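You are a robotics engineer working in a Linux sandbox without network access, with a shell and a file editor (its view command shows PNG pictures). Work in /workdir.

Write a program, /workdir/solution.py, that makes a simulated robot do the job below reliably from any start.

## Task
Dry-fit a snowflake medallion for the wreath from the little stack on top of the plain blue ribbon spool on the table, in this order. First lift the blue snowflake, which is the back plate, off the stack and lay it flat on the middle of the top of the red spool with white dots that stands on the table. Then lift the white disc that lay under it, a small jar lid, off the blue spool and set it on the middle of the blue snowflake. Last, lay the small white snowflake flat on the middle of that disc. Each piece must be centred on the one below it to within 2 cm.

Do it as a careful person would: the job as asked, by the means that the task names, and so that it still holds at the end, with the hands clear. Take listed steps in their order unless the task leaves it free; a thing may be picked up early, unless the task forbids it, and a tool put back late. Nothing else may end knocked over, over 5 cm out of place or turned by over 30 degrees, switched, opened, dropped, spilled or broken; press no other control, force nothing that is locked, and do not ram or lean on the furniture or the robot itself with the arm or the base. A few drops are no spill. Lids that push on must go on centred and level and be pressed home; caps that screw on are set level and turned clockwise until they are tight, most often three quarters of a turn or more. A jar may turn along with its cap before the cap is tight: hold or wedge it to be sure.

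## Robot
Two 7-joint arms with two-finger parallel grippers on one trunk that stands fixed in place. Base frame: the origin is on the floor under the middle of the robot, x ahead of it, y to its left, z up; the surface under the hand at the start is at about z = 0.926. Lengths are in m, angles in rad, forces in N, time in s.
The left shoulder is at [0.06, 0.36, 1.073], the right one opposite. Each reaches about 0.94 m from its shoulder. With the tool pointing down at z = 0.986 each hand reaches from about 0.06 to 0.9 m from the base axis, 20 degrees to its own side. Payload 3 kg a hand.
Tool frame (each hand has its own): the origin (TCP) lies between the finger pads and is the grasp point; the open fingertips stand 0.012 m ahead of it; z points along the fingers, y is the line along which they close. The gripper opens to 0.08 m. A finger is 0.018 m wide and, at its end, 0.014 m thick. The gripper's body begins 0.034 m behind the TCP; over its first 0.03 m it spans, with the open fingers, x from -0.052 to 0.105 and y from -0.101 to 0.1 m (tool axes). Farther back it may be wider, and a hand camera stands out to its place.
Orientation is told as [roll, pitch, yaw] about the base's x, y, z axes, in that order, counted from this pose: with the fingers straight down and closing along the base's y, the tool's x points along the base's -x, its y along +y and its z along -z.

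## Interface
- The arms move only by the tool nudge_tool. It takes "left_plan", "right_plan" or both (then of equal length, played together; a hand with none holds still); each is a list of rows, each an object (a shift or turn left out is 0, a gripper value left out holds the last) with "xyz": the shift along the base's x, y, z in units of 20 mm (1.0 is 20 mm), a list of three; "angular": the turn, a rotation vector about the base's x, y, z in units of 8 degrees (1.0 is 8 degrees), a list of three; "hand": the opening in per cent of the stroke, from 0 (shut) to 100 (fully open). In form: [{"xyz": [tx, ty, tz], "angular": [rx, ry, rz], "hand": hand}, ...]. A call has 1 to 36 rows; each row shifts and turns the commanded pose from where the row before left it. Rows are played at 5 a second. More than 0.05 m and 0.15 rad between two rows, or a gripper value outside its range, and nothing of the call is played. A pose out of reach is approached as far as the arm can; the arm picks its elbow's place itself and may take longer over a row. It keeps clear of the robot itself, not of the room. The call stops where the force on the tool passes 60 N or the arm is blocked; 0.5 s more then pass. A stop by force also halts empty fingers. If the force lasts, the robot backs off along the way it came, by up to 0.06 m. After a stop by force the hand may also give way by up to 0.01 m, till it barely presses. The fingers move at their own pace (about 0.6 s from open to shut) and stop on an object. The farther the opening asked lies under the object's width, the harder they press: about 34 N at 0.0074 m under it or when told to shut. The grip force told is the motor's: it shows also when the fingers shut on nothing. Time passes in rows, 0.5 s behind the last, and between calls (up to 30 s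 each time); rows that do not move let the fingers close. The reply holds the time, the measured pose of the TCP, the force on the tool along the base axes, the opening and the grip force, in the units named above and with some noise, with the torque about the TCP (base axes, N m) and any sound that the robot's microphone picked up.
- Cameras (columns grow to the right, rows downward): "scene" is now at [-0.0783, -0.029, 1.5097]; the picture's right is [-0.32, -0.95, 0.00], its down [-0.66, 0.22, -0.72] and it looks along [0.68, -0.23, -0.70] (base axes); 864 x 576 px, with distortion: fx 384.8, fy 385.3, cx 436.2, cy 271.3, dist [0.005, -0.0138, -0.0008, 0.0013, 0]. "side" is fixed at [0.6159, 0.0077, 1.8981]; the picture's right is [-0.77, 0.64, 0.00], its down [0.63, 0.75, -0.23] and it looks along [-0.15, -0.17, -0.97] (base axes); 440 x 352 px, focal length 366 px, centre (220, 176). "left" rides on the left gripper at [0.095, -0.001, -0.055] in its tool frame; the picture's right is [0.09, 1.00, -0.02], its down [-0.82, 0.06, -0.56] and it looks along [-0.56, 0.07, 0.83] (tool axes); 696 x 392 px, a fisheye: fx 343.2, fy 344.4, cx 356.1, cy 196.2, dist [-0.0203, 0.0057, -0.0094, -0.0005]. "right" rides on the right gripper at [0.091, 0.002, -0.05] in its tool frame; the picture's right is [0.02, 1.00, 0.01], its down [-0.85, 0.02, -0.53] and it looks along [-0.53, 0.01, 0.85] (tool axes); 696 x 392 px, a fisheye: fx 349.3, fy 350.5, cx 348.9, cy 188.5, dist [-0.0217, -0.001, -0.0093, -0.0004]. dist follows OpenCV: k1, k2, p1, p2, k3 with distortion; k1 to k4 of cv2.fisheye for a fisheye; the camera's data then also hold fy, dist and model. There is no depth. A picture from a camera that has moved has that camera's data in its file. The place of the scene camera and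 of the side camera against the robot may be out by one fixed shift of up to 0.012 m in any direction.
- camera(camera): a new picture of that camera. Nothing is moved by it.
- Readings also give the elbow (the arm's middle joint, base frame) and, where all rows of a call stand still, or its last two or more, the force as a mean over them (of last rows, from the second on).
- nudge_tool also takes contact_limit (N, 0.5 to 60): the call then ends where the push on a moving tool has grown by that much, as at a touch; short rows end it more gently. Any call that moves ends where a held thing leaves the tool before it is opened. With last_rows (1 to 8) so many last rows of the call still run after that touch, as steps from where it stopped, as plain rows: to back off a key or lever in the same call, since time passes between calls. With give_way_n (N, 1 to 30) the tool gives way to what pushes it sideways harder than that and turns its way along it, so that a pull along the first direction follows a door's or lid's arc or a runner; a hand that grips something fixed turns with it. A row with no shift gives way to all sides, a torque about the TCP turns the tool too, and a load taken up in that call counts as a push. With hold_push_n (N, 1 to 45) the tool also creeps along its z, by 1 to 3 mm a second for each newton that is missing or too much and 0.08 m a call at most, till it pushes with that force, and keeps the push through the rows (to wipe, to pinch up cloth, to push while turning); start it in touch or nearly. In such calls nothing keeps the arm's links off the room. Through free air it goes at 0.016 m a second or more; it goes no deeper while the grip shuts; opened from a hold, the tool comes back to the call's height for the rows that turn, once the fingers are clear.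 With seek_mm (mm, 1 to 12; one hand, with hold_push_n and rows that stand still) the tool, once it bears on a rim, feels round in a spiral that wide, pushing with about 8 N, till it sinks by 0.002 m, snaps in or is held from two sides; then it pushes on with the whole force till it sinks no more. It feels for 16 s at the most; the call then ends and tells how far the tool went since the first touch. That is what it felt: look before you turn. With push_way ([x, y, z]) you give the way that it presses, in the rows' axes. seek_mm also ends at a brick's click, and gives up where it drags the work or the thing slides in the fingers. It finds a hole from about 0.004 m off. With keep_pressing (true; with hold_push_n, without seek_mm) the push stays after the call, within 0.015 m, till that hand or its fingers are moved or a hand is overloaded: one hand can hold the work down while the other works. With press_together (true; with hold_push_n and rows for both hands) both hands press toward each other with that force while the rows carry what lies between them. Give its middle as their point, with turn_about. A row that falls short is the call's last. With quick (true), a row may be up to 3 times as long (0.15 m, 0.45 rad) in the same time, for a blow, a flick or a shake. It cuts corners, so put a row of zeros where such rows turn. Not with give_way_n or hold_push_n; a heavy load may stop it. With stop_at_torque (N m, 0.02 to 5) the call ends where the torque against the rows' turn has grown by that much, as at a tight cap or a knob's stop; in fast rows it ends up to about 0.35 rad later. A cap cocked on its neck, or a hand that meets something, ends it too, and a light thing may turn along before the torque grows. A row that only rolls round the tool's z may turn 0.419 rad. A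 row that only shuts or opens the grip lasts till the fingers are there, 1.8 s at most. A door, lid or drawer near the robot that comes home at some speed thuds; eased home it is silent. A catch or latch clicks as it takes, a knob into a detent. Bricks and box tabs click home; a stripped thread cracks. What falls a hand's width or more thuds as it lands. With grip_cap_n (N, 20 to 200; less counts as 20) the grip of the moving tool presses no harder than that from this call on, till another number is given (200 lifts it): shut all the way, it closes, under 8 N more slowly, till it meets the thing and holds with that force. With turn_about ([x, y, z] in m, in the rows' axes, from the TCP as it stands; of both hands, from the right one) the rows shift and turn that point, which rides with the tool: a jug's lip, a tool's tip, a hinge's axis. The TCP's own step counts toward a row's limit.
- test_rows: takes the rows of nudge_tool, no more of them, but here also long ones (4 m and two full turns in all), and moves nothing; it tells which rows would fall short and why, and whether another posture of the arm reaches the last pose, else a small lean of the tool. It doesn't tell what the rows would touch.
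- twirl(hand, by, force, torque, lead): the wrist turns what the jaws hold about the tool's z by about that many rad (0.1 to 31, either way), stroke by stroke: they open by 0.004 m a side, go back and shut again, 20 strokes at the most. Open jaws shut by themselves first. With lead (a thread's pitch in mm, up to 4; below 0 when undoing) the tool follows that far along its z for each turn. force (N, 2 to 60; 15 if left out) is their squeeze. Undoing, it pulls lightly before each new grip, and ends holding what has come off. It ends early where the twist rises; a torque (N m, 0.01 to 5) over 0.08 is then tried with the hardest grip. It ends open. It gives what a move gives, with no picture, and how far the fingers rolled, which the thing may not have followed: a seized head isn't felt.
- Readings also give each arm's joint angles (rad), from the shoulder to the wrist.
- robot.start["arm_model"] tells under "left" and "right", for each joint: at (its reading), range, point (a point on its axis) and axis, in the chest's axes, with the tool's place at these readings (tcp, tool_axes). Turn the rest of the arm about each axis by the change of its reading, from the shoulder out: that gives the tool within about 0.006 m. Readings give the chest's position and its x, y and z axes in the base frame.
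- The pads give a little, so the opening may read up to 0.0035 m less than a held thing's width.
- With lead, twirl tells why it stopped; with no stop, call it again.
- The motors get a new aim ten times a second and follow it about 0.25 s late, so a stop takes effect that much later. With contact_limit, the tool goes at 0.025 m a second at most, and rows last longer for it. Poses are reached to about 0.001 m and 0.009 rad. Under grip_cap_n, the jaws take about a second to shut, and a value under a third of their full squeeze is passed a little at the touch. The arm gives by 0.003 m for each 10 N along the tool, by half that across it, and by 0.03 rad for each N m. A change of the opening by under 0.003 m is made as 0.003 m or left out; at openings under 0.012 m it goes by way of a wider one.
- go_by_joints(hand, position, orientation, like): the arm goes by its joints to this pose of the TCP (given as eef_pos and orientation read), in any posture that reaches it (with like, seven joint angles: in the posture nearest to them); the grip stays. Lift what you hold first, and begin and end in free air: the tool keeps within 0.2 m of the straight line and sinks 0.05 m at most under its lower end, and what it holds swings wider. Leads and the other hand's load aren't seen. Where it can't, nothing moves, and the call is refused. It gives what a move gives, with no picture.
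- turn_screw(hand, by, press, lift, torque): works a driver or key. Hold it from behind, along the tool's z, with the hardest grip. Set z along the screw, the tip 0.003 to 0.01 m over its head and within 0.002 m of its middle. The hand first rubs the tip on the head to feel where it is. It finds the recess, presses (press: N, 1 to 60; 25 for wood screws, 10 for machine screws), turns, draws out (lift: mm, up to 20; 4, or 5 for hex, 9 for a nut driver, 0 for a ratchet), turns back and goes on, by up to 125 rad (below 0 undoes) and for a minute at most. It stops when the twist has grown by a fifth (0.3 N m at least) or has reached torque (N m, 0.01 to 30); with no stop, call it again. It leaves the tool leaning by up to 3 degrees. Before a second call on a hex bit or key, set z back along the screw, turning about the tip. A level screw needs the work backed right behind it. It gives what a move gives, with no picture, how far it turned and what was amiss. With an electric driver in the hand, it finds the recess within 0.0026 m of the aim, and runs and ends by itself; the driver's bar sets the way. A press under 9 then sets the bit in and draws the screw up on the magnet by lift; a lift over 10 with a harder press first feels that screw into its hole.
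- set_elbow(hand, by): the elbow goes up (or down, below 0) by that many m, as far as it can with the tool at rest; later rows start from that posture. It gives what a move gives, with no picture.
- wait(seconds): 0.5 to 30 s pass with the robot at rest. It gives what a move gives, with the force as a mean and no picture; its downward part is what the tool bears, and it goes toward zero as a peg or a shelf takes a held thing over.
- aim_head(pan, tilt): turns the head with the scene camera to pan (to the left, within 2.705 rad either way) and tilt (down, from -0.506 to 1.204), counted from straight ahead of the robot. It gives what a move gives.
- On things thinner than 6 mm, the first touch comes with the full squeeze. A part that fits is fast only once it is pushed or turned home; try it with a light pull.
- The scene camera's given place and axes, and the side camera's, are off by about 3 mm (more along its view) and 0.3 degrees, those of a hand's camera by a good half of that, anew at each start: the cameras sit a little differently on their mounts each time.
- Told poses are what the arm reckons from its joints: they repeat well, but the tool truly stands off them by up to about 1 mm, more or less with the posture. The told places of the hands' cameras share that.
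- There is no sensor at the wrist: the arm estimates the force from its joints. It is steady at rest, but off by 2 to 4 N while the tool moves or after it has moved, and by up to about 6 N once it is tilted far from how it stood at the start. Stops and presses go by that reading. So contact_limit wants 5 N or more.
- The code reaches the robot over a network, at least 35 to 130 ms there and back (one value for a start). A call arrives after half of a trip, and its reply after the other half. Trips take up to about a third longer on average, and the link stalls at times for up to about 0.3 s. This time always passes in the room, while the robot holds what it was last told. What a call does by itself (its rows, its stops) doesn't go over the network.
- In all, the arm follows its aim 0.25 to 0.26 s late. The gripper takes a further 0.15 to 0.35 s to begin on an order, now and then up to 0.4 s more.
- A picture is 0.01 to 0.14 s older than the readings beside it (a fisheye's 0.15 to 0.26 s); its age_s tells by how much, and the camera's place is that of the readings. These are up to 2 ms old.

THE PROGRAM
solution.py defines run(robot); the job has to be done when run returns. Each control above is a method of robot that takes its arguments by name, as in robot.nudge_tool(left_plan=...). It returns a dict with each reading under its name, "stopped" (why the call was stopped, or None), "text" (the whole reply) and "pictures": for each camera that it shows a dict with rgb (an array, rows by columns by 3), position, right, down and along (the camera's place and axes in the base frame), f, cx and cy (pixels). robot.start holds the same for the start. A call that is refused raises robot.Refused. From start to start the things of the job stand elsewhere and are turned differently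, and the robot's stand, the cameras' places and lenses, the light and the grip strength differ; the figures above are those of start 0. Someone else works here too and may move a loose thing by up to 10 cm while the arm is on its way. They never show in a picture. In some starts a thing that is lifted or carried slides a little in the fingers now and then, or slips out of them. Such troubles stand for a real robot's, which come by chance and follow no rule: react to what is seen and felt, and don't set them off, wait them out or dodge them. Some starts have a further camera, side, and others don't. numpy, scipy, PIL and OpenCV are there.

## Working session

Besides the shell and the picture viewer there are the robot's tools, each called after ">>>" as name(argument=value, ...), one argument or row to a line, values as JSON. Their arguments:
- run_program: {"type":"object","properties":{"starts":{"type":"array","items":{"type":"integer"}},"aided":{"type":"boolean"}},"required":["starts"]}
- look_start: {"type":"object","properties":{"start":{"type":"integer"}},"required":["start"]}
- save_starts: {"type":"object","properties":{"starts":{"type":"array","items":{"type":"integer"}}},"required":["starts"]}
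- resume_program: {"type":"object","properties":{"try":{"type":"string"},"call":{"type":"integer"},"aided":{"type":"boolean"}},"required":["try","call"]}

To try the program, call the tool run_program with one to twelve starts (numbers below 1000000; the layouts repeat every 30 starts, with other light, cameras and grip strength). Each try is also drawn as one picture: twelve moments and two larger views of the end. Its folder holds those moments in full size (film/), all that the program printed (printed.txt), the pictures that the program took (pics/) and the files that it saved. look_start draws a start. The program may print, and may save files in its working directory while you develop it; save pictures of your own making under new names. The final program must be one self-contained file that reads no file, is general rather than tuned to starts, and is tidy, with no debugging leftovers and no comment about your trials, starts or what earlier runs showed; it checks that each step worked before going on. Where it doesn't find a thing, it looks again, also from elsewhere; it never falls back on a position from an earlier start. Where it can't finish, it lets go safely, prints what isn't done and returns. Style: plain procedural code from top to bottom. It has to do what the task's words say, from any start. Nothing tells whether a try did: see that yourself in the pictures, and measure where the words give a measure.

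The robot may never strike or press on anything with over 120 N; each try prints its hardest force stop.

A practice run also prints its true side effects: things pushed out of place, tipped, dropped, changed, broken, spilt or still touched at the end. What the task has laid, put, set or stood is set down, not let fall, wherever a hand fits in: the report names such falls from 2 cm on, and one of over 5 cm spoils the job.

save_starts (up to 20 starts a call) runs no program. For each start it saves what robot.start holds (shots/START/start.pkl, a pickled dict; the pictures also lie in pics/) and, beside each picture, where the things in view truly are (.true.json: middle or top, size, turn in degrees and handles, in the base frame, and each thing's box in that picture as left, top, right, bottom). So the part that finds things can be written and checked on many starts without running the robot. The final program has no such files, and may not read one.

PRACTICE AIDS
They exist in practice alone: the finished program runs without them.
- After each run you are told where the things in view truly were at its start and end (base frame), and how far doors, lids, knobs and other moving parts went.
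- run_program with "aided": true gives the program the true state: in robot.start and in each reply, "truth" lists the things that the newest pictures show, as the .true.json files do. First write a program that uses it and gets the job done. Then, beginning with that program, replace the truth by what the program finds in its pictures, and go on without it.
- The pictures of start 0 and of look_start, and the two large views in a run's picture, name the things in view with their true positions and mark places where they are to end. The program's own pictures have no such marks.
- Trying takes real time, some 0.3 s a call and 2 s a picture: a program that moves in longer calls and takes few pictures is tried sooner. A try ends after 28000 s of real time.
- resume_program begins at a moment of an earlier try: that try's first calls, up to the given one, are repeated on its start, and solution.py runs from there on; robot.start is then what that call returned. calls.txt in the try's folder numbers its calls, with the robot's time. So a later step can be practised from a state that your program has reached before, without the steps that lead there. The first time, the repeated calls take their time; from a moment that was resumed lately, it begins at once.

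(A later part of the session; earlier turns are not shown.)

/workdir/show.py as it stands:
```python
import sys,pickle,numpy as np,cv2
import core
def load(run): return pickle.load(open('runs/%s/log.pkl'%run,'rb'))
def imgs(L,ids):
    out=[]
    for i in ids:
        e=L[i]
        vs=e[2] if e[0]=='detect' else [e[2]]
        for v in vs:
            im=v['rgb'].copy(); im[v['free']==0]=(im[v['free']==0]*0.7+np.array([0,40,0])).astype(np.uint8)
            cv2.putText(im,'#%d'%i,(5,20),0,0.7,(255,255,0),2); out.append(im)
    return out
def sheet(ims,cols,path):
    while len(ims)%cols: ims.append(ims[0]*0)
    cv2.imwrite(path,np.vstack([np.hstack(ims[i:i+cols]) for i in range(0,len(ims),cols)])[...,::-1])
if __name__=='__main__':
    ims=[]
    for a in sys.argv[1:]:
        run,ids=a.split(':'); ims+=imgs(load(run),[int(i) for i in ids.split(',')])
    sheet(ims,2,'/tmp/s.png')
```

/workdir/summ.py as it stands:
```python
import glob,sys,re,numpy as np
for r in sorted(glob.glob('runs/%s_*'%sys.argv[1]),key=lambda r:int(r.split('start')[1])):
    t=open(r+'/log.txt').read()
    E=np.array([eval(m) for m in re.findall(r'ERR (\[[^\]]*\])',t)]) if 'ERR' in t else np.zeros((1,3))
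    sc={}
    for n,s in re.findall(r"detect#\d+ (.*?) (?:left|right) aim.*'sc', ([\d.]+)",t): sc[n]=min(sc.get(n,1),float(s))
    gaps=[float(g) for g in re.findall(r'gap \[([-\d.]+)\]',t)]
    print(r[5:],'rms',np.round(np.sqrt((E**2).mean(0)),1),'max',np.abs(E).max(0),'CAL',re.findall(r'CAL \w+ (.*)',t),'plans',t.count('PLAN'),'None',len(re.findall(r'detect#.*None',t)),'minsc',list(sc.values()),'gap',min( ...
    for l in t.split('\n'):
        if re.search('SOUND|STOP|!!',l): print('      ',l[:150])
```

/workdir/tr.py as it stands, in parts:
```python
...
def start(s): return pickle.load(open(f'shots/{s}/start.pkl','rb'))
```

>>> run_program(
  starts=[5,9,20,11,4,6,15,18,26,19],
  aided=true,
)

```text
start 5: the program ran to its end; ended at 274 s after 136 calls; force stops 0; side effects: none; picture: runs/012_start5/film.png
truly, at the start (base frame, m): blue snowflake ornament middle [0.694, 0.117, 0.968], turned -89.0 degrees; spare dotted ribbon spool middle [0.676, -0.128, 0.918], turned -97.0 degrees; white jar lid middle [0.694, 0.117, 0.96], turned -89.0 degrees; white snowflake ornament middle [0.538, -0.244, 0.883], turned 133.0 degrees; spare plain ribbon spool middle [0.694, 0.117, 0.918], turned -89.0 degrees; glue bottle middle [0.55, -0.378, 0.972], turned 105.0 degrees; red hat mesh square middle [0.756, -0.392, 0.909], its own corners [[0.618, -0.355, 0.946], [0.624, -0.438, 0.962], [0.895, -0.425, 0.964], [0.888, -0.335, 0.947]], 54% lying open
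truly, at the end (base frame, m): blue snowflake ornament middle [0.683, -0.129, 0.955], turned -88.0 degrees; spare dotted ribbon spool middle [0.682, -0.129, 0.918], turned -96.0 degrees; white jar lid middle [0.683, -0.13, 0.964], turned -98.0 degrees; white snowflake ornament middle [0.675, -0.13, 0.972], turned -39.0 degrees; glue bottle middle [0.55, -0.378, 0.972], turned 105.0 degrees
Trying again: the white snowflake slipped out of the fingers
Trying again: the fingers didn't close on the white snowflake
The medallion is stacked.

start 9: the program ran to its end; ended at 197 s after 105 calls; force stops 0; side effects: none; picture: runs/012_start9/film.png
truly, at the start (base frame, m): blue snowflake ornament middle [0.694, 0.135, 0.918], turned -90.0 degrees; spare dotted ribbon spool middle [0.761, -0.029, 0.871], turned 3.0 degrees; white jar lid middle [0.694, 0.135, 0.91], turned -90.0 degrees; white snowflake ornament middle [0.535, -0.127, 0.838], turned -144.0 degrees; glue bottle middle [0.522, 0.274, 0.921], turned -91.0 degrees; spare plain ribbon spool middle [0.694, 0.135, 0.871], turned -90.0 degrees; funnel middle [0.508, -0.335, 0.897], turned 54.0 degrees; wire clip jaw middle [0.801, 0.506, 0.846], turned to -0.0 degrees (shut 0.0, open 30.0); red hat mesh square middle [0.746, -0.344, 0.862], its own corners [[0.616, -0.307, 0.897], [0.621, -0.385, 0.912], [0.875, -0.376, 0.914], [0.87, -0.292, 0.898]], 54% lying open; wire clip middle [0.808, 0.508, 0.85], turned -103.0 degrees; left mouse button middle [0.758, 0.578, 0.86], slid to -0.0 (shut 0.0, open 0.001); wire clip middle [0.801, 0.527, 0.843], turned 73.0 degrees; scroll wheel middle [0.752, 0.591, 0.858], turned to 0.0 degrees (shut 0.0, open 360.0); wire clip jaw middle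 [0.81, 0.528, 0.843], turned to -0.0 degrees (shut 0.0, open 30.0); right mouse button middle [0.755, 0.604, 0.86], slid to -0.0 (shut 0.0, open 0.001); cutting mat middle [0.907, 0.234, 0.837], turned -90.0 degrees
truly, at the end (base frame, m): blue snowflake ornament middle [0.761, -0.031, 0.906], turned -90.0 degrees; spare dotted ribbon spool middle [0.761, -0.029, 0.871], turned 3.0 degrees; white jar lid middle [0.759, -0.037, 0.914], turned 92.0 degrees; white snowflake ornament middle [0.76, -0.038, 0.921], turned -144.0 degrees; funnel middle [0.508, -0.335, 0.897], turned 54.0 degrees
truly, parts that move: wire clip jaw turns from 0 (shut) to 30 (open) degrees: -0 at the start, -0 to -0 on the way, -0 at the end; left mouse button slides from 0 (shut) to 1 (open) mm: -0 at the start, -0 to -0 on the way, -0 at the end; scroll wheel turns from 0 (shut) to 360 (open) degrees: 0 at the start, 0 to 0 on the way, 0 at the end; wire clip jaw turns from 0 (shut) to 30 (open) degrees: -0 at the start, -0 to -0 on the way, -0 at the end; right mouse button slides from 0 (shut) to 1 (open) mm: -0 at the start, -0 to -0 on the way, -0 at the end
The medallion is stacked.

start 20: the program ran to its end; ended at 207 s after 112 calls; force stops 0; side effects: none; picture: runs/012_start20/film.png
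truly, at the start (base frame, m): blue snowflake ornament middle [0.722, 0.052, 0.833], turned -93.0 degrees; spare dotted ribbon spool middle [0.725, -0.04, 0.852], turned -62.0 degrees; white jar lid middle [0.721, 0.061, 0.825], turned -90.0 degrees; white snowflake ornament middle [0.483, 0.146, 0.819], turned 90.0 degrees; white mesh roll middle [0.551, 0.3, 0.949], turned -31.0 degrees; spare plain ribbon spool middle [0.721, 0.132, 0.852], turned -90.0 degrees; red hat mesh square middle [0.767, -0.336, 0.843], its own corners [[0.641, -0.299, 0.877], [0.645, -0.375, 0.892], [0.893, -0.369, 0.894], [0.889, -0.286, 0.878]], 54% lying open
truly, at the end (base frame, m): blue snowflake ornament middle [0.726, -0.04, 0.886], turned -93.0 degrees; spare dotted ribbon spool middle [0.726, -0.042, 0.852], turned -62.0 degrees; white jar lid middle [0.725, -0.039, 0.893], turned -90.0 degrees; white snowflake ornament middle [0.725, -0.039, 0.901], turned 85.0 degrees; white mesh roll middle [0.551, 0.3, 0.949], turned -31.0 degrees
The medallion is stacked.

start 11: the program ran to its end; ended at 185 s after 108 calls; force stops 0; side effects: none; picture: runs/012_start11/film.png
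truly, at the start (base frame, m): blue snowflake ornament middle [0.648, 0.106, 0.838], turned -74.0 degrees; spare dotted ribbon spool middle [0.638, -0.02, 0.857], turned -101.0 degrees; white jar lid middle [0.654, 0.114, 0.83], turned -84.0 degrees; white snowflake ornament middle [0.545, -0.107, 0.825], turned 26.0 degrees; red hat mesh square middle [0.741, -0.281, 0.849], its own corners [[0.611, -0.257, 0.883], [0.622, -0.333, 0.898], [0.871, -0.301, 0.9], [0.859, -0.219, 0.884]], 54% lying open; spare plain ribbon spool middle [0.647, 0.185, 0.857], turned -84.0 degrees; mesh square middle [0.796, -0.444, 0.849], its own corners [[0.664, -0.429, 0.883], [0.681, -0.504, 0.898], [0.927, -0.455, 0.9], [0.909, -0.374, 0.884]], 54% lying open
truly, at the end (base frame, m): blue snowflake ornament middle [0.639, -0.021, 0.892], turned -74.0 degrees; spare dotted ribbon spool middle [0.638, -0.02, 0.857], turned -101.0 degrees; white jar lid middle [0.638, -0.021, 0.899], turned -83.0 degrees; white snowflake ornament middle [0.638, -0.021, 0.907], turned 26.0 degrees
The medallion is stacked.

start 4: the program ran to its end; ended at 198 s after 105 calls; force stops 0; side effects: none; picture: runs/012_start4/film.png
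truly, at the start (base frame, m): blue snowflake ornament middle [0.692, 0.133, 0.972], turned -91.0 degrees; spare dotted ribbon spool middle [0.728, -0.085, 0.923], turned 168.0 degrees; white jar lid middle [0.692, 0.133, 0.964], turned -91.0 degrees; white snowflake ornament middle [0.422, -0.126, 0.888], turned 129.0 degrees; glue bottle middle [0.52, -0.269, 0.976], turned -173.0 degrees; spare plain ribbon spool middle [0.692, 0.133, 0.923], turned -91.0 degrees; red hat mesh square middle [0.732, -0.374, 0.914], its own corners [[0.596, -0.331, 0.951], [0.599, -0.414, 0.966], [0.867, -0.413, 0.969], [0.865, -0.323, 0.952]], 54% lying open; wire clip jaw middle [0.817, 0.52, 0.899], turned to -0.0 degrees (shut 0.0, open 30.0); wire clip middle [0.826, 0.521, 0.9], turned -104.0 degrees; left mouse button middle [0.772, 0.597, 0.913], slid to -0.0 (shut 0.0, open 0.001); wire clip middle [0.817, 0.543, 0.894], turned 72.0 degrees; wire clip jaw middle [0.826, 0.544, 0.894], turned to -0.0 degrees (shut 0.0, open 30.0); cutting mat middle [0.92, 0.23, 0.887], turned -91.0 degrees; scroll wheel middle [0.766, 0.611, 0.91], turned to 0.0 degrees (shut 0.0, open 360.0); right mouse button middle [0.77, 0.626, 0.913], slid to -0.0 (shut 0.0, open 0.001); wire clip middle [0.841, 0.562, 0.894], turned 74.0 degrees
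truly, at the end (base frame, m): blue snowflake ornament middle [0.727, -0.085, 0.96], turned 89.0 degrees; spare dotted ribbon spool middle [0.728, -0.085, 0.923], turned 168.0 degrees; white jar lid middle [0.727, -0.083, 0.968], turned 79.0 degrees; white snowflake ornament middle [0.727, -0.083, 0.976], turned 129.0 degrees
truly, parts that move: wire clip jaw turns from 0 (shut) to 30 (open) degrees: -0 at the start, -0 to -0 on the way, -0 at the end; left mouse button slides from 0 (shut) to 1 (open) mm: -0 at the start, -0 to -0 on the way, -0 at the end; wire clip jaw turns from 0 (shut) to 30 (open) degrees: -0 at the start, -0 to -0 on the way, -0 at the end; scroll wheel turns from 0 (shut) to 360 (open) degrees: 0 at the start, 0 to 0 on the way, 0 at the end; right mouse button slides from 0 (shut) to 1 (open) mm: -0 at the start, -0 to -0 on the way, -0 at the end
The medallion is stacked.

start 6: the program ran to its end; ended at 268 s after 143 calls; force stops 1, the hardest at 76 N; side effects: none; picture: runs/012_start6/film.png
truly, at the start (base frame, m): blue snowflake ornament middle [0.665, 0.092, 0.918], turned -90.0 degrees; spare dotted ribbon spool middle [0.655, -0.187, 0.872], turned -177.0 degrees; white jar lid middle [0.665, 0.092, 0.911], turned -90.0 degrees; white snowflake ornament middle [0.36, -0.098, 0.839], turned -152.0 degrees; funnel middle [0.482, -0.367, 0.898], turned -111.0 degrees; red hat mesh square middle [0.716, -0.384, 0.863], its own corners [[0.587, -0.347, 0.898], [0.592, -0.425, 0.913], [0.844, -0.417, 0.915], [0.84, -0.333, 0.899]], 54% lying open; spare plain ribbon spool middle [0.665, 0.092, 0.872], turned -90.0 degrees; mesh petal middle [0.9, -0.086, 0.863], its own corners [[0.902,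 -0.01, 0.858], [0.889, -0.158, 0.867], [0.899, -0.159, 0.873], [0.909, -0.011, 0.858]], 61% lying open; mesh square middle [0.756, -0.553, 0.863], its own corners [[0.625, -0.525, 0.898], [0.635, -0.602, 0.913], [0.886, -0.577, 0.915], [0.876, -0.493, 0.899]], 54% lying open; mesh petal middle [0.929, -0.132, 0.865], its own corners [[0.919, -0.072, 0.868], [0.927, -0.206, 0.867], [0.94, -0.205, 0.873], [0.932, -0.071, 0.874]], 62% lying open; wire clip jaw middle [0.772, 0.461, 0.847], turned to -0.0 degrees (shut 0.0, open 30.0); wire clip middle [0.779, 0.462, 0.851], turned -104.0 degrees; mesh petal middle [0.968, -0.176, 0.853], its own corners [[0.944, -0.114, 0.859], [0.981, -0.256, 0.855], [0.994, -0.252, 0.858], [0.957, -0.111, 0.863]], 66% lying open; left mouse button middle [0.731, 0.533, 0.861], slid to -0.0 (shut 0.0, open 0.001)
truly, at the end (base frame, m): blue snowflake ornament middle [0.655, -0.187, 0.907], turned -89.0 degrees; spare dotted ribbon spool middle [0.655, -0.187, 0.872], turned -177.0 degrees; white jar lid middle [0.655, -0.188, 0.915], turned -92.0 degrees; white snowflake ornament middle [0.655, -0.189, 0.922], turned -150.0 degrees; funnel middle [0.482, -0.367, 0.898], turned -111.0 degrees
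truly, parts that move: wire clip jaw turns from 0 (shut) to 30 (open) degrees: -0 at the start, -0 to -0 on the way, -0 at the end; left mouse button slides from 0 (shut) to 1 (open) mm: -0 at the start, -0 to -0 on the way, -0 at the end
Trying again: there is nothing under the white snowflake where its seat should be
The medallion is stacked.

start 15: the program ran to its end; ended at 223 s after 127 calls; force stops 0; side effects: none; picture: runs/012_start15/film.png
truly, at the start (base frame, m): blue snowflake ornament middle [0.702, 0.006, 0.807], turned -100.0 degrees; spare dotted ribbon spool middle [0.666, -0.152, 0.83], turned -138.0 degrees; white jar lid middle [0.694, 0.049, 0.804], turned -87.0 degrees; white snowflake ornament middle [0.541, -0.176, 0.798], turned -94.0 degrees; spare plain ribbon spool middle [0.69, 0.119, 0.83], turned -87.0 degrees; red hat mesh square middle [0.759, -0.338, 0.822], its own corners [[0.634, -0.308, 0.855], [0.641, -0.382, 0.869], [0.884, -0.364, 0.872], [0.877, -0.284, 0.856]], 54% lying open; wire clip jaw middle [0.778, 0.479, 0.806], turned to -0.0 degrees (shut 0.0, open 30.0); wire clip middle [0.785, 0.48, 0.81], turned -101.0 degrees; wire clip middle [0.778, 0.498, 0.803], turned 75.0 degrees; left mouse button middle [0.734, 0.545, 0.82], slid to -0.0 (shut 0.0, open 0.001); wire clip jaw middle [0.786, 0.5, 0.803], turned to -0.0 degrees (shut 0.0, open 30.0); scroll wheel middle [0.727, 0.557, 0.817], turned to 0.0 degrees (shut 0.0, open 360.0); cutting mat middle [0.891, 0.222, 0.797], turned -87.0 degrees; right mouse button middle [0.73, 0.571, 0.82], slid to -0.0 (shut 0.0, open 0.001); wire clip middle [0.798, 0.517, 0.803], turned 78.0 degrees; wire clip jaw middle [0.806, 0.519, 0.803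], turned to -0.0 degrees (shut 0.0, open 30.0)
truly, at the end (base frame, m): blue snowflake ornament middle [0.667, -0.152, 0.864], turned -98.0 degrees; spare dotted ribbon spool middle [0.666, -0.152, 0.83], turned -138.0 degrees; white jar lid middle [0.666, -0.151, 0.871], turned -91.0 degrees; white snowflake ornament middle [0.665, -0.151, 0.878], turned -94.0 degrees
truly, parts that move: wire clip jaw turns from 0 (shut) to 30 (open) degrees: -0 at the start, -0 to -0 on the way, -0 at the end; left mouse button slides from 0 (shut) to 1 (open) mm: -0 at the start, -0 to -0 on the way, -0 at the end; wire clip jaw turns from 0 (shut) to 30 (open) degrees: -0 at the start, -0 to -0 on the way, -0 at the end; scroll wheel turns from 0 (shut) to 360 (open) degrees: 0 at the start, 0 to 0 on the way, 0 at the end; right mouse button slides from 0 (shut) to 1 (open) mm: -0 at the start, -0 to -0 on the way, -0 at the end; wire clip jaw turns from 0 (shut) to 30 (open) degrees: -0 at the start, -0 to -0 on the way, -0 at the end; wire clip jaw turns from 0 (shut) to 30 (open) degrees: -0 at the start, -0 to -0 on the way, -0 at the end
The medallion is stacked.

start 18: the program ran to its end; ended at 211 s after 118 calls; force stops 0; side effects: none; picture: runs/012_start18/film.png
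truly, at the start (base frame, m): blue snowflake ornament middle [0.726, 0.038, 0.83], turned -76.0 degrees; spare dotted ribbon spool middle [0.701, -0.031, 0.849], turned -83.0 degrees; white jar lid middle [0.729, 0.047, 0.822], turned -85.0 degrees; white snowflake ornament middle [0.516, 0.007, 0.817], turned 156.0 degrees; spare plain ribbon spool middle [0.723, 0.117, 0.849], turned -85.0 degrees; red hat mesh square middle [0.81, -0.348, 0.841], its own corners [[0.68, -0.322, 0.875], [0.69, -0.398, 0.889], [0.939, -0.371, 0.892], [0.928, -0.288, 0.876]], 54% lying open; wire clip jaw middle [0.799, 0.488, 0.824], turned to -0.0 degrees (shut 0.0, open 30.0); wire clip middle [0.806, 0.49, 0.829], turned -99.0 degrees; cutting mat middle [0.924, 0.229, 0.816], turned -85.0 degrees
truly, at the end (base frame, m): blue snowflake ornament middle [0.702, -0.033, 0.883], turned -86.0 degrees; spare dotted ribbon spool middle [0.698, -0.035, 0.849], turned -83.0 degrees; white jar lid middle [0.702, -0.034, 0.891], turned -86.0 degrees; white snowflake ornament middle [0.702, -0.035, 0.899], turned 156.0 degrees
truly, parts that move: wire clip jaw turns from 0 (shut) to 30 (open) degrees: -0 at the start, -0 to -0 on the way, -0 at the end
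The medallion is stacked.

start 26: the program ran to its end; ended at 200 s after 111 calls; force stops 0; side effects: none; picture: runs/012_start26/film.png
truly, at the start (base frame, m): blue snowflake ornament middle [0.65, 0.002, 0.822], turned -102.0 degrees; spare dotted ribbon spool middle [0.649, -0.136, 0.841], turned 113.0 degrees; white jar lid middle [0.649, 0.013, 0.814], turned -95.0 degrees; white snowflake ornament middle [0.414, 0.103, 0.809], turned -8.0 degrees; white mesh roll middle [0.496, 0.3, 0.934], turned 138.0 degrees; red hat mesh square middle [0.662, -0.382, 0.832], its own corners [[0.54, -0.336, 0.866], [0.538, -0.411, 0.88], [0.783, -0.425, 0.883], [0.786, -0.344, 0.867]], 54% lying open; spare plain ribbon spool middle [0.655, 0.083, 0.841], turned -95.0 degrees; cutting mat middle [0.869, 0.159, 0.808], turned -95.0 degrees; mesh square middle [0.685, -0.549, 0.832], its own corners [[0.561, -0.511, 0.866], [0.564, -0.586, 0.88], [0.81, -0.584, 0.883], [0.807, -0.502, 0.867]], 54% lying open; wire clip middle [0.798, 0.431, 0.821], turned -109.0 degrees; wire clip jaw middle [0.791, 0.431, 0.817], turned to -0.0 degrees (shut 0.0, open 30.0); zip tie middle [0.884, 0.068, 0.835]; wire clip middle [0.794, 0.451, 0.814], turned 68.0 degrees; wire clip jaw middle [0.802, 0.451, 0.814], turned to -0.0 degrees (shut 0.0, open 30.0); zip tie middle [0.884, 0.024, 0.835]; zip tie middle [0.917, 0.084, 0.835]
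truly, at the end (base frame, m): blue snowflake ornament middle [0.649, -0.136, 0.875], turned -82.0 degrees; spare dotted ribbon spool middle [0.649, -0.136, 0.841], turned 113.0 degrees; white jar lid middle [0.648, -0.135, 0.882], turned 175.0 degrees; white snowflake ornament middle [0.648, -0.135, 0.89], turned -8.0 degrees; white mesh roll middle [0.496, 0.3, 0.934], turned 138.0 degrees; mesh square middle [0.685, -0.549, 0.832], its own corners [[0.561, -0.511, 0.866], [0.564, -0.586, 0.88], [0.81, -0.584, 0.883], [0.807, -0.502, 0.867]], 54% lying open
truly, parts that move: wire clip jaw turns from 0 (shut) to 30 (open) degrees: -0 at the start, -0 to -0 on the way, -0 at the end; wire clip jaw turns from 0 (shut) to 30 (open) degrees: -0 at the start, -0 to -0 on the way, -0 at the end
The medallion is stacked.

start 19: the program ran to its end; ended at 188 s after 105 calls; force stops 0; side effects: none; picture: runs/012_start19/film.png
truly, at the start (base frame, m): blue snowflake ornament middle [0.704, 0.051, 1.035], turned -91.0 degrees; spare dotted ribbon spool middle [0.696, -0.262, 0.982], turned -30.0 degrees; white jar lid middle [0.704, 0.051, 1.026], turned -91.0 degrees; white snowflake ornament middle [0.421, 0.0, 0.944], turned 168.0 degrees; glue bottle middle [0.512, -0.395, 1.038], turned 110.0 degrees; spare plain ribbon spool middle [0.704, 0.051, 0.982], turned -91.0 degrees; red hat mesh square middle [0.749, -0.475, 0.971], its own corners [[0.608, -0.431, 1.009], [0.611, -0.518, 1.025], [0.89, -0.514, 1.028], [0.886, -0.421, 1.01]], 54% lying open
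truly, at the end (base frame, m): blue snowflake ornament middle [0.696, -0.261, 1.021], turned -91.0 degrees; spare dotted ribbon spool middle [0.696, -0.262, 0.982], turned -30.0 degrees; white jar lid middle [0.696, -0.261, 1.03], turned -91.0 degrees; white snowflake ornament middle [0.696, -0.261, 1.039], turned 168.0 degrees; glue bottle middle [0.512, -0.395, 1.038], turned 110.0 degrees; white mesh roll middle [0.576, 0.854, 1.076], turned 173.0 degrees
The medallion is stacked.
```

```bash
cd /workdir && python3 summ.py 012
```

```text
012_start4 rms [1.2 0.6 1.4] max [2.  1.5 3.2] CAL ['[-1.1, 0.3, -0.6]', '[1.1, 2.0, 0.5]'] plans 3 None 0 minsc [0.75, 0.66, 0.69, 0.96, 0.74] gap 0.042
012_start5 rms [0.5 0.5 1.2] max [1.4 1.1 2.8] CAL ['[0.3, -0.8, 0.2]', '[2.6, 3.2, 1.1]'] plans 5 None 0 minsc [0.7, 0.69, 0.74, 0.96, 0.69] gap 0.007
         STOP 179.1 stopped in row 3 (right hand): the held thing left the tool; the commanded pose is now the measured one
         !! travel the white snowflake slipped out of the fingers
         !! place the white snowflake slipped out of the fingers
         !! pick the fingers didn't close on the white snowflake
012_start6 rms [0.6 0.5 1.5] max [1.4 0.9 2.5] CAL ['[-0.7, 1.7, -0.5]', '[2.0, 1.5, 1.4]'] plans 4 None 3 minsc [0.82, 0.57, 0.72, 0.95, 0.77] gap 0.055
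         STOP 164.9 stopped in row 1 (right hand): the force on the tool passed its limit at 76 N (the readings are from after the stop); the commanded pose 
         !! place there is nothing under the white snowflake where its seat should be
012_start9 rms [0.3 0.9 1. ] max [0.4 1.4 1.6] CAL ['[-0.6, 0.8, -0.4]', '[0.6, 4.0, 0.4]'] plans 3 None 0 minsc [0.7, 0.52, 0.7, 0.97, 0.7] gap 0.066
012_start11 rms [0.3 0.5 0.9] max [0.5 1.2 1.9] CAL ['[-0.3, 0.3, -0.2]', '[-0.1, -0.0, -0.0]'] plans 3 None 0 minsc [0.82, 0.79, 0.62, 0.92, 0.74] gap 0.083
012_start15 rms [24.2 23.8  4. ] max [86.5 95.1 11.2] CAL ['[-1.3, 2.3, -0.5]', '[-0.2, 1.0, -0.1]'] plans 3 None 0 minsc [0.76, 0.53, 0.71, 0.35, 0.78] gap 0.076
012_start18 rms [24.   1.2  3.2] max [89.9  3.7 11.3] CAL ['[-0.0, 0.1, -0.0]', '[0.5, 3.4, 0.2]'] plans 3 None 0 minsc [0.84, 0.92, 0.53, 0.46, 0.8] gap 0.117
012_start19 rms [0.6 0.5 1.1] max [1.2 0.9 2. ] CAL ['[-0.0, 0.3, -0.0]', '[0.6, 2.6, 0.4]'] plans 3 None 0 minsc [0.68, 0.6, 0.7, 0.89, 0.82] gap 0.05
012_start20 rms [0.6 0.7 1.3] max [1.2 2.  2.2] CAL ['[-0.5, -0.7, -0.2]', '[0.1, 0.9, 0.0]'] plans 3 None 0 minsc [0.5, 0.7, 0.63, 0.78, 0.78] gap 0.033
012_start26 rms [0.4 0.5 1.2] max [1.  0.8 2.2] CAL ['[-0.3, -2.8, -0.1]', '[1.6, 2.9, 0.7]'] plans 3 None 0 minsc [0.56, 0.56, 0.62, 0.92, 0.77] gap 0.062
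```

```bash
cd /workdir && for s in 5 6; do echo == $s; sed -n '/hints white/,$p' runs/012_start$s/log.txt | cut -c1-260; done; for s in 15 18; do echo == $s; grep " lid " runs/012_start$s/log.txt | cut -c1-200; done; grep -n "16[0-9]\.[0-9] s" runs/012_start6/calls.txt
```

```text
== 5
   hints white snowflake [[0.539, -0.242, 0.885], [0.603, -0.184, 0.885], [0.875, 0.381, 0.885]]
148.5 detect#13 white snowflake left aim [0.539, -0.242, 0.885] ([0.5383, -0.2429, 0.8866], 'r', 0.0343, 'sc', 0.92, 2, 'slope', [0.0, 0.0]) ERR [0.3, 1.1, 1.6] -0.7 tilt 0
148.5 PLAN white snowflake right [0.529, -0.228, 0.891, -0.994, 0.0] gap/work/strain [0.027, -0.015, 0.315]
   shift#14 flake  [-1.0, -0.0, 0.0]
   lower True z [0.5292, -0.2284, 0.8941, -1.0, 0.0] z-expected mm -1.6 F [-0.1, -0.5, 1.8] gap [0.022]
   lower True z [0.5283, -0.2282, 0.894, -0.991, 0.0] z-expected mm -1.7 F [1.0, -0.6, 0.0] gap [0.022]
   grip 0.0585 41.3 z 0.8939
  STOP 179.1 stopped in row 3 (right hand): the held thing left the tool; the commanded pose is now the measured one
  !! travel the white snowflake slipped out of the fingers
  !! place the white snowflake slipped out of the fingers
188.2 detect#15 white snowflake right aim [0.571, -0.194, 0.884] ([0.591, -0.2745, 0.8869], 'r', 0.0347, 'sc', 0.87, 2, 'slope', [0.0, 0.0]) ERR [-0.0, 0.5, 0.9] -0.3 tilt 2
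194.6 detect#16 white snowflake right aim [0.591, -0.274, 0.887] ([0.5914, -0.2746, 0.887], 'r', 0.0347, 'sc', 0.89, 2, 'slope', [0.0, 0.0]) ERR [0.4, 0.4, 1.0] -0.3 tilt 2
194.6 PLAN white snowflake right [0.593, -0.257, 0.892, -1.682, 0.0] gap/work/strain [0.012, -0.015, 0.863]
   shift#17 flake  [-0.4, 0.5, 0.0]
   lower True z [0.5932, -0.2577, 0.8964, -1.679, 0.004] z-expected mm 0.7 F [1.0, -1.4, 0.1] gap [0.007]
   lower True z [0.5934, -0.2573, 0.8963, -1.681, 0.003] z-expected mm 0.6 F [0.5, -0.9, -0.3] gap [0.007]
   grip 0.0393 40.5 z 0.8963
  !! pick the fingers didn't close on the white snowflake
231.2 detect#18 white snowflake right aim [0.591, -0.275, 0.887] ([0.5931, -0.2807, 0.8844], 'r', 0.035, 'sc', 0.9, 2, 'slope', [0.0, 0.0]) ERR [0.1, -0.7, -0.6] 0.0 tilt 0
231.2 PLAN white snowflake right [0.6, -0.265, 0.883, 1.145, 0.6] gap/work/strain [0.02, -0.037, 0.0]
   shift#19 flake  [0.2, 0.4, 0.0]
   lower True z [0.6005, -0.2643, 0.8973, 1.147, 0.598] z-expected mm -1.4 F [2.2, 0.7, 1.6] gap [0.021]
   lower True z [0.6007, -0.2642, 0.8973, 1.147, 0.598] z-expected mm -1.4 F [0.8, -0.1, 1.6] gap [0.021]
   grip 0.0587 40.8 z 0.8971
   shift#20 spool held [5.8, -1.2, 0.0]
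   lower True z [0.678, -0.1118, 0.9857, 1.492, 0.6] z-expected mm -2.0 F [1.5, -0.4, 1.3] gap [0.16]
268.4 detect#21 white snowflake right aim [0.677, -0.129, 0.974] ([0.6754, -0.1301, 0.9741], 'r', 0.035, 'sc', 0.69, 2, 'slope', [0.0, 0.0]) ERR [0.4, -0.1, 0.1] -0.0 tilt 0
268.4 detect#22 red spool right aim [0.676, -0.128, 0.953] ([0.6819, -0.1287, 0.9539], 'r', 0.0516, 'sc', 0.85, 2, 'slope', [0.0, 0.0]) ERR [-0.1, 0.3, 0.9] 0.1 tilt 0
real 377 cpu 25
== 6
   hints white snowflake [[0.362, -0.098, 0.843], [0.789, -0.26, 0.843], [0.715, -0.26, 0.843]]
151.4 detect#13 white snowflake right aim [0.362, -0.098, 0.843] ([0.3605, -0.098, 0.8391], 'r', 0.0337, 'sc', 0.88, 2, 'slope', [0.0, 0.0]) ERR [0.5, -0.0, -1.9] 0.7 tilt 0
151.4 PLAN white snowflake right [0.361, -0.098, 0.842, 0.488, 0.2] gap/work/strain [0.124, -0.023, 0.186]
   shift#14 flake  [1.3, 1.3, 0.0]
   lower True z [0.3615, -0.097, 0.8513, 0.489, 0.202] z-expected mm -4.2 F [-1.0, 0.7, 2.1] gap [0.124]
   lower True z [0.3618, -0.0981, 0.8513, 0.49, 0.203] z-expected mm -4.2 F [-0.6, 0.6, 0.9] gap [0.124]
  STOP 164.9 stopped in row 1 (right hand): the force on the tool passed its limit at 76 N (the readings are from after the stop); the commanded pose is now the measured one
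   grip 0.051 30.9 z 0.852
   shift#15 spool held [-0.4, 0.9, 0.0]
   lower False z [0.6556, -0.1866, 0.9228, 0.49, 0.202] z-expected mm -14.6 F [1.1, -1.2, 0.7] gap [0.069]
  !! place there is nothing under the white snowflake where its seat should be
   lower True z [0.5199, -0.0001, 0.8513, 0.49, 0.202] z-expected mm -9.7 F [0.2, -0.3, 0.7] gap [0.218]
204.4 detect#16 white snowflake right aim [0.52, -0.0, 0.842] None
209.1 detect#17 white snowflake right aim [0.52, -0.0, 0.842] None
214.4 detect#18 white snowflake right aim [0.52, -0.0, 0.842] None
220.2 detect#19 white snowflake right aim [0.52, -0.11, 0.842] ([0.3586, -0.1009, 0.8411], 'r', 0.033, 'sc', 0.79, 1, 'slope', [0.0, 0.0]) ERR [-1.4, -0.9, 0.1] -0.0 tilt 0
226.3 detect#20 white snowflake right aim [0.359, -0.101, 0.841] ([0.3603, -0.0998, 0.8393], 'r', 0.0336, 'sc', 0.87, 2, 'slope', [0.0, 0.0]) ERR [0.3, 0.2, -1.7] 0.6 tilt 0
226.3 PLAN white snowflake right [0.361, -0.099, 0.842, 0.507, 0.2] gap/work/strain [0.123, -0.022, 0.185]
   shift#21 flake  [1.7, 1.4, 0.0]
   lower True z [0.3613, -0.099, 0.8512, 0.51, 0.197] z-expected mm -4.3 F [0.2, 0.5, 0.0] gap [0.123]
   lower True z [0.3617, -0.1001, 0.8515, 0.501, 0.206] z-expected mm -4.0 F [-0.6, 1.9, 0.7] gap [0.123]
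   grip 0.051 30.5 z 0.8526
   shift#22 spool held [-0.0, 0.6, 0.0]
   lower True z [0.657, -0.1869, 0.935, 0.506, 0.201] z-expected mm -2.7 F [-1.3, -1.5, 1.4] gap [0.07]
261.7 detect#23 white snowflake right aim [0.655, -0.188, 0.923] ([0.6543, -0.1899, 0.9251], 'r', 0.0333, 'sc', 0.77, 2, 'slope', [0.0, 0.0]) ERR [-0.7, -0.9, 1.1] 0.3 tilt 0
261.7 detect#24 red spool right aim [0.655, -0.187, 0.904] ([0.6545, -0.1874, 0.9065], 'r', 0.0487, 'sc', 0.88, 2, 'slope', [0.0, 0.0]) ERR [-0.5, -0.4, 1.5] 0.2 tilt 0
real 314 cpu 26
== 15
112.9 detect#9 lid left aim [0.701, 0.005, 0.808] ([0.7377, -0.0461, 0.7983], 'r', 0.0249, 'sc', 0.35, 2, 'slope', [0.0, 0.0]) ERR [43.7, -95.1, -11.2] 2.9 tilt 0
117.2 detect#10 lid left aim [0.738, -0.046, 0.798] ([0.6936, 0.0491, 0.8087], 'r', 0.022, 'sc', 0.91, 2, 'slope', [0.0, 0.0]) ERR [-0.4, 0.1, -0.8] -0.0 tilt 0
121.4 detect#11 lid left aim [0.694, 0.049, 0.809] ([0.7805, 0.0503, 0.799], 'r', 0.0248, 'sc', 0.38, 2, 'slope', [0.0, 0.0]) ERR [86.5, 1.3, -10.5] 2.8 tilt 0
125.8 detect#12 lid left aim [0.701, 0.005, 0.808] ([0.6941, 0.049, 0.8089], 'r', 0.0216, 'sc', 0.96, 2, 'slope', [0.0, 0.0]) ERR [0.1, -0.0, -0.6] -0.4 tilt 0
131.1 detect#13 lid left aim [0.694, 0.049, 0.809] ([0.6935, 0.0483, 0.8094], 'r', 0.0218, 'sc', 0.92, 2, 'slope', [0.0, 0.0]) ERR [-0.5, -0.7, -0.1] -0.2 tilt 0
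131.1 PLAN lid right [0.694, 0.047, 0.814, -1.222, 0.1] gap/work/strain [0.128, -0.018, 0.431]
   shift#14 lid  [-0.3, -1.4, 0.0]
173.1 detect#16 lid right aim [0.667, -0.152, 0.876] ([0.6654, -0.1509, 0.8761], 'r', 0.0222, 'sc', 0.96, 2, 'slope', [0.0, 0.0]) ERR [-0.6, 0.1, -0.4] 0.2 tilt 0
== 18
109.2 detect#9 lid left aim [0.726, 0.037, 0.833] ([0.8189, 0.0497, 0.8162], 'r', 0.0258, 'sc', 0.46, 2, 'slope', [0.0, 0.0]) ERR [89.9, 3.7, -11.3] 3.3 tilt 0
115.8 detect#10 lid left aim [0.819, 0.05, 0.816] ([0.7287, 0.0458, 0.8304], 'r', 0.022, 'sc', 0.95, 2, 'slope', [0.0, 0.0]) ERR [-0.3, -0.2, 2.9] -0.5 tilt 0
123.8 detect#11 lid left aim [0.729, 0.046, 0.83] ([0.729, 0.0458, 0.8291], 'r', 0.0224, 'sc', 0.94, 2, 'slope', [0.0, 0.0]) ERR [0.0, -0.2, 1.6] -0.1 tilt 0
123.8 PLAN lid left [0.729, 0.046, 0.833, -1.309, 0.0] gap/work/strain [0.123, -0.022, 0.0]
   shift#12 lid  [-1.0, 0.2, 0.0]
157.3 detect#14 lid left aim [0.702, -0.034, 0.897] ([0.7021, -0.035, 0.8965], 'r', 0.0224, 'sc', 0.96, 2, 'slope', [0.0, 0.0]) ERR [0.1, -1.0, 0.0] -0.1 tilt 0
89:89 160.4 s nudge_tool
90:90 162.2 s nudge_tool
91:91 163.8 s nudge_tool
92:92 164.9 s nudge_tool
93:93 166.5 s nudge_tool
```

```bash
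cd /workdir && python3 show.py 012_start15:9,11 012_start18:9 012_start6:18
cat > solution.py <<'EOF'
def run(robot):
    print(robot.start['right_eef_pos'],robot.start['right_ft_force'],robot.start['right_opening'])
    r=robot.nudge_tool(right_plan=[{"hand":0},{},{},{}]); print(r['text'])
    r=robot.wait(seconds=1); print(r['right_opening'],r['right_grip_force'],r['right_ft_force'],r['right_eef_pos'])
EOF
```

```text
(no output)
```

View /tmp/s.png

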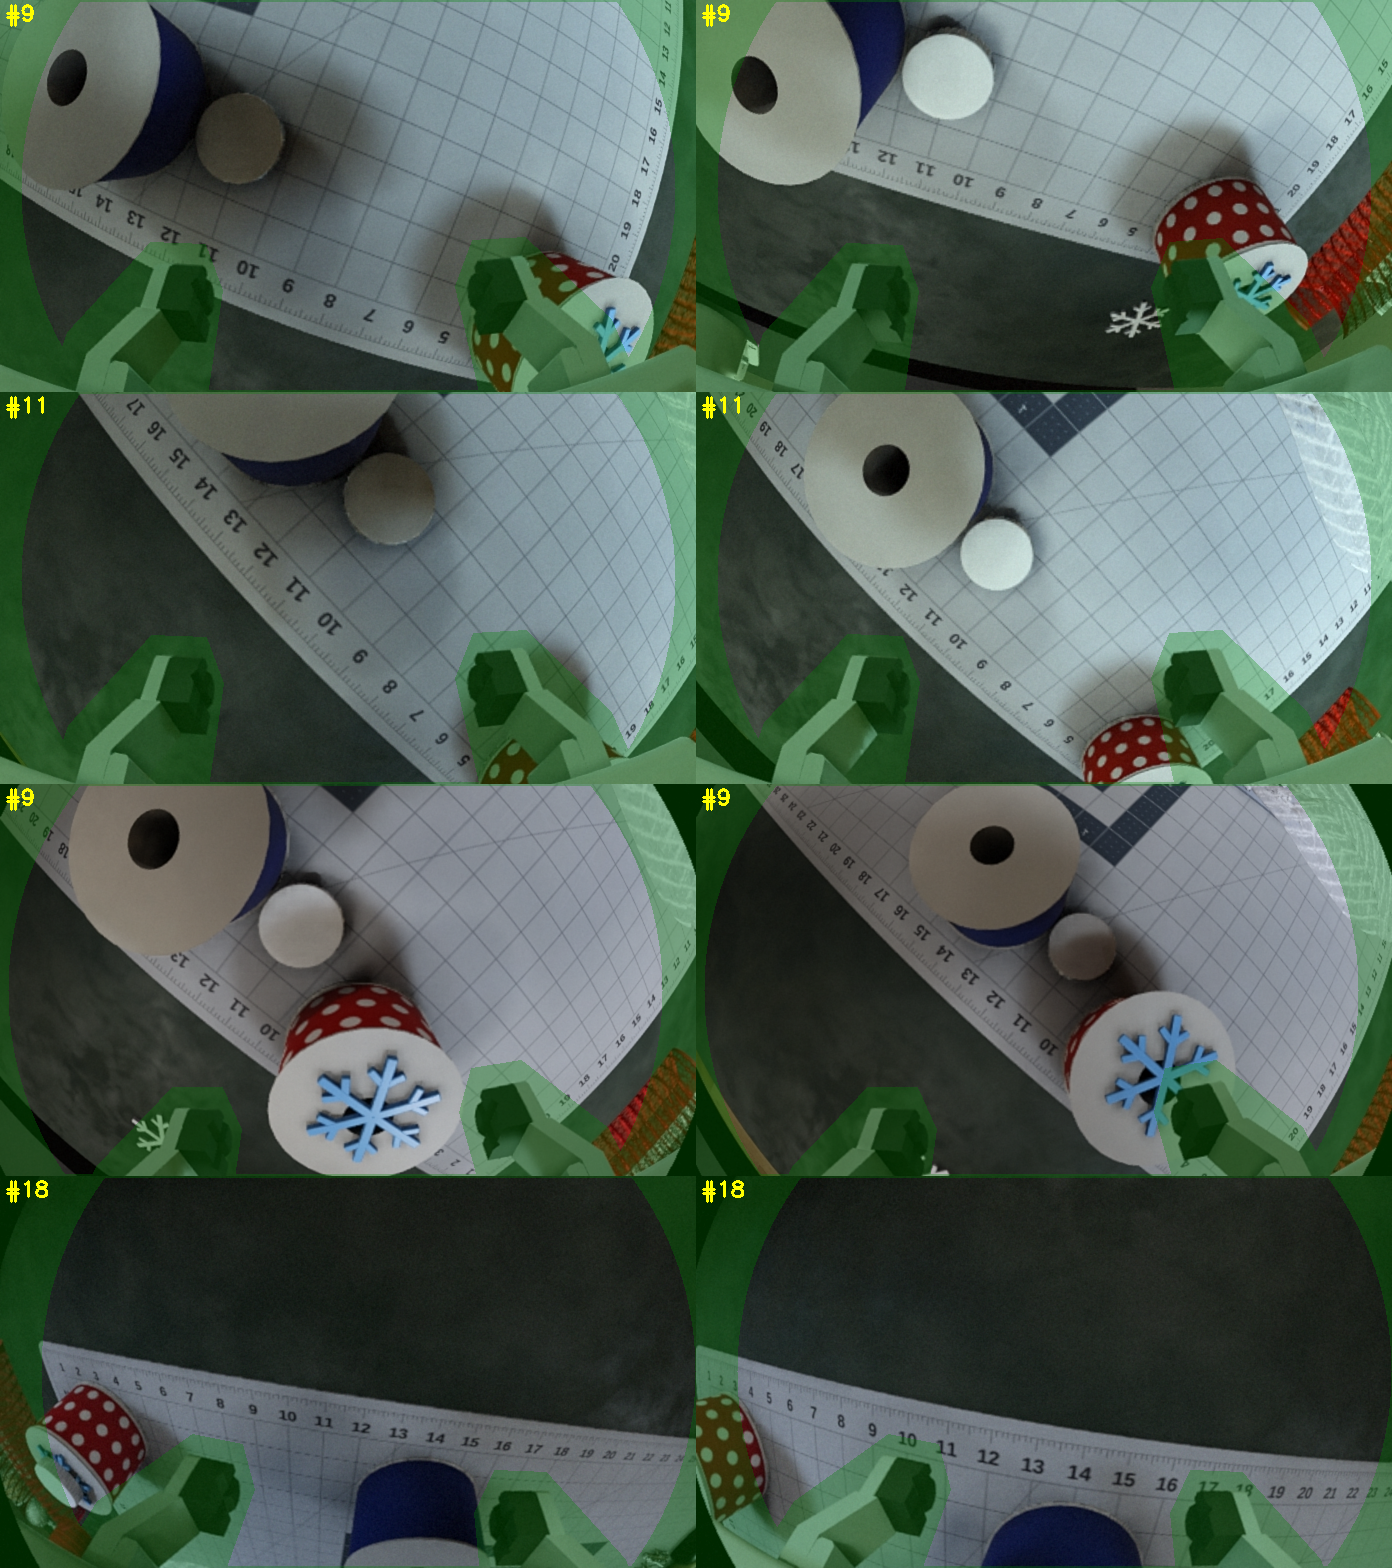

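>>> resume_program(
  try="012_start6",
  call=91,
)

```text
start 6: the program ran to its end; ended at 167 s after 2 calls; force stops 1, the hardest at 76 N; side effects: snowflake is still touched; picture: runs/013_start6/film.png
truly, at the start (base frame, m): blue snowflake ornament middle [0.665, 0.092, 0.918], turned -90.0 degrees; spare dotted ribbon spool middle [0.655, -0.187, 0.872], turned -177.0 degrees; white jar lid middle [0.665, 0.092, 0.911], turned -90.0 degrees; white snowflake ornament middle [0.36, -0.098, 0.839], turned -152.0 degrees; funnel middle [0.482, -0.367, 0.898], turned -111.0 degrees; red hat mesh square middle [0.716, -0.384, 0.863], its own corners [[0.587, -0.347, 0.898], [0.592, -0.425, 0.913], [0.844, -0.417, 0.915], [0.84, -0.333, 0.899]], 54% lying open; spare plain ribbon spool middle [0.665, 0.092, 0.872], turned -90.0 degrees; mesh petal middle [0.9, -0.086, 0.863], its own corners [[0.902, -0.01, 0.858], [0.889, -0.158, 0.867], [0.899, -0.159, 0.873], [0.909, -0.011, 0.858]], 61% lying open; mesh square middle [0.756, -0.553, 0.863], its own corners [[0.625, -0.525, 0.898], [0.635, -0.602, 0.913], [0.886, -0.577, 0.915], [0.876, -0.493, 0.899]], 54% lying open; mesh petal middle [0.929, -0.132, 0.865], its own corners [[0.919, -0.072, 0.868], [0.927, -0.206, 0.867], [0.94, -0.205, 0.873], [0.932, -0.071, 0.874]], 62% lying open; wire clip jaw middle [0.772, 0.461, 0.847], turned to -0.0 degrees (shut 0.0, open 30.0); wire clip middle [0.779, 0.462, 0.851], turned -104.0 degrees; mesh petal middle [0.968, -0.176, 0.853], its own corners [[0.944, -0.114, 0.859], [0.981, -0.256, 0.855], [0.994, -0.252, 0.858], [0.957, -0.111, 0.863]], 66% lying open; left mouse button middle [0.731, 0.533, 0.861], slid to -0.0 (shut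 0.0, open 0.001)
truly, at the end (base frame, m): blue snowflake ornament middle [0.655, -0.187, 0.907], turned -89.0 degrees; spare dotted ribbon spool middle [0.655, -0.187, 0.872], turned -177.0 degrees; white jar lid middle [0.655, -0.188, 0.915], turned -92.0 degrees; white snowflake ornament middle [0.36, -0.099, 0.84], turned -152.0 degrees; funnel middle [0.482, -0.367, 0.898], turned -111.0 degrees; spare plain ribbon spool middle [0.665, 0.092, 0.872], turned -90.0 degrees
truly, parts that move: wire clip jaw turns from 0 (shut) to 30 (open) degrees: -0 at the start, -0 to -0 on the way, -0 at the end; left mouse button slides from 0 (shut) to 1 (open) mm: -0 at the start, -0 to -0 on the way, -0 at the end; wire clip jaw turns from 0 (shut) to 30 (open) degrees: -0 at the start, -0 to -0 on the way, -0 at the end; wire clip jaw turns from 0 (shut) to 30 (open) degrees: -0 at the start, -0 to -0 on the way, -0 at the end
[0.3618, -0.0982, 0.8513] [-0.6, 0.6, 0.9] 0.0606
time_s: 164.9
left_eef_pos: [0.4498, 0.5309, 1.2566]
left_orientation: [-0.007, 0.0, 0.0]
left_ft_force: [1.1, -0.8, -0.3]
left_mean force: [2.02, -1.17, 0.23]
left_wrist_torque: [0.18, 0.08, -0.04]
left_opening: 0.08
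left_grip_force: 0.1
left_joint angles: [-0.557, -0.408, 0.11, 2.014, 0.051, 1.538, -0.459]
left_elbow: [0.0221, 0.3259, 1.3961]
right_eef_pos: [0.3617, -0.0987, 0.8518]
right_orientation: [0.001, 0.205, 0.49]
right_ft_force: [-1.4, 0.4, 3.5]
right_mean force: [-2.79, 1.0, 8.24]
right_wrist_torque: [-0.03, 0.01, -0.1]
right_opening: 0.051
right_grip_force: 31.1
right_joint angles: [-0.026, 0.119, 0.709, 2.594, -0.059, 0.658, 0.25]
right_elbow: [0.1611, -0.3089, 1.3788]
right joints allow a turn about the tool's z of: [1.745, -4.538]
chest position: [-0.0001, 0.0, 1.0731]
chest axes: [[1.0, 0.0, 0.0], [0.0, 1.0, 0.0], [0.0, 0.0, 1.0]]
head pan, tilt: [0.044, 0.899]
stops so far: 1, the hardest at 76 N
stopped in row 1 (right hand): the force on the tool passed its limit at 76 N (the readings are from after the stop); the commanded pose is now the measured one
0.0525 1.7 [1.2, -1.3, 0.2] [0.3619, -0.0988, 0.8516]
```

```bash
cd /workdir && cat > solution.py <<'EOF'
def run(robot):
    def go(rows,**k): return robot.nudge_tool(right_plan=rows,**k)
    def z(r): return round(r['right_eef_pos'][2]*1000,1)
    for mode in ['steps','cap','up3','up5','up3steps','fast']*2:
        go([{"xyz":[0,0,0.25]},{},{"hand":100},{}])
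        r=go([{"xyz":[0,0,-0.075]}]*10+[{},{}],contact_limit=6); log=[mode,z(r),r['right_ft_force'][2]]
        if mode.startswith('up'):
            r=go([{"xyz":[0,0,int(mode[2])*0.005]},{},{}]); log+=['raised',z(r)]
        t=r['time_s']
        if 'steps' in mode: r=go([{"hand":h} for h in range(96,50,-4)]+[{"hand":0},{},{}])
        elif mode=='cap': r=go([{"hand":0},{},{}],grip_cap_n=25)
        else: r=go([{"hand":0},{},{}],grip_cap_n=200)
        print(*log,'closed',z(r),r['right_opening'],r['right_grip_force'],r['right_ft_force'],round(r['time_s']-t,1),(r['stopped'] or '')[:80])
EOF
```

```text
(no output)
```

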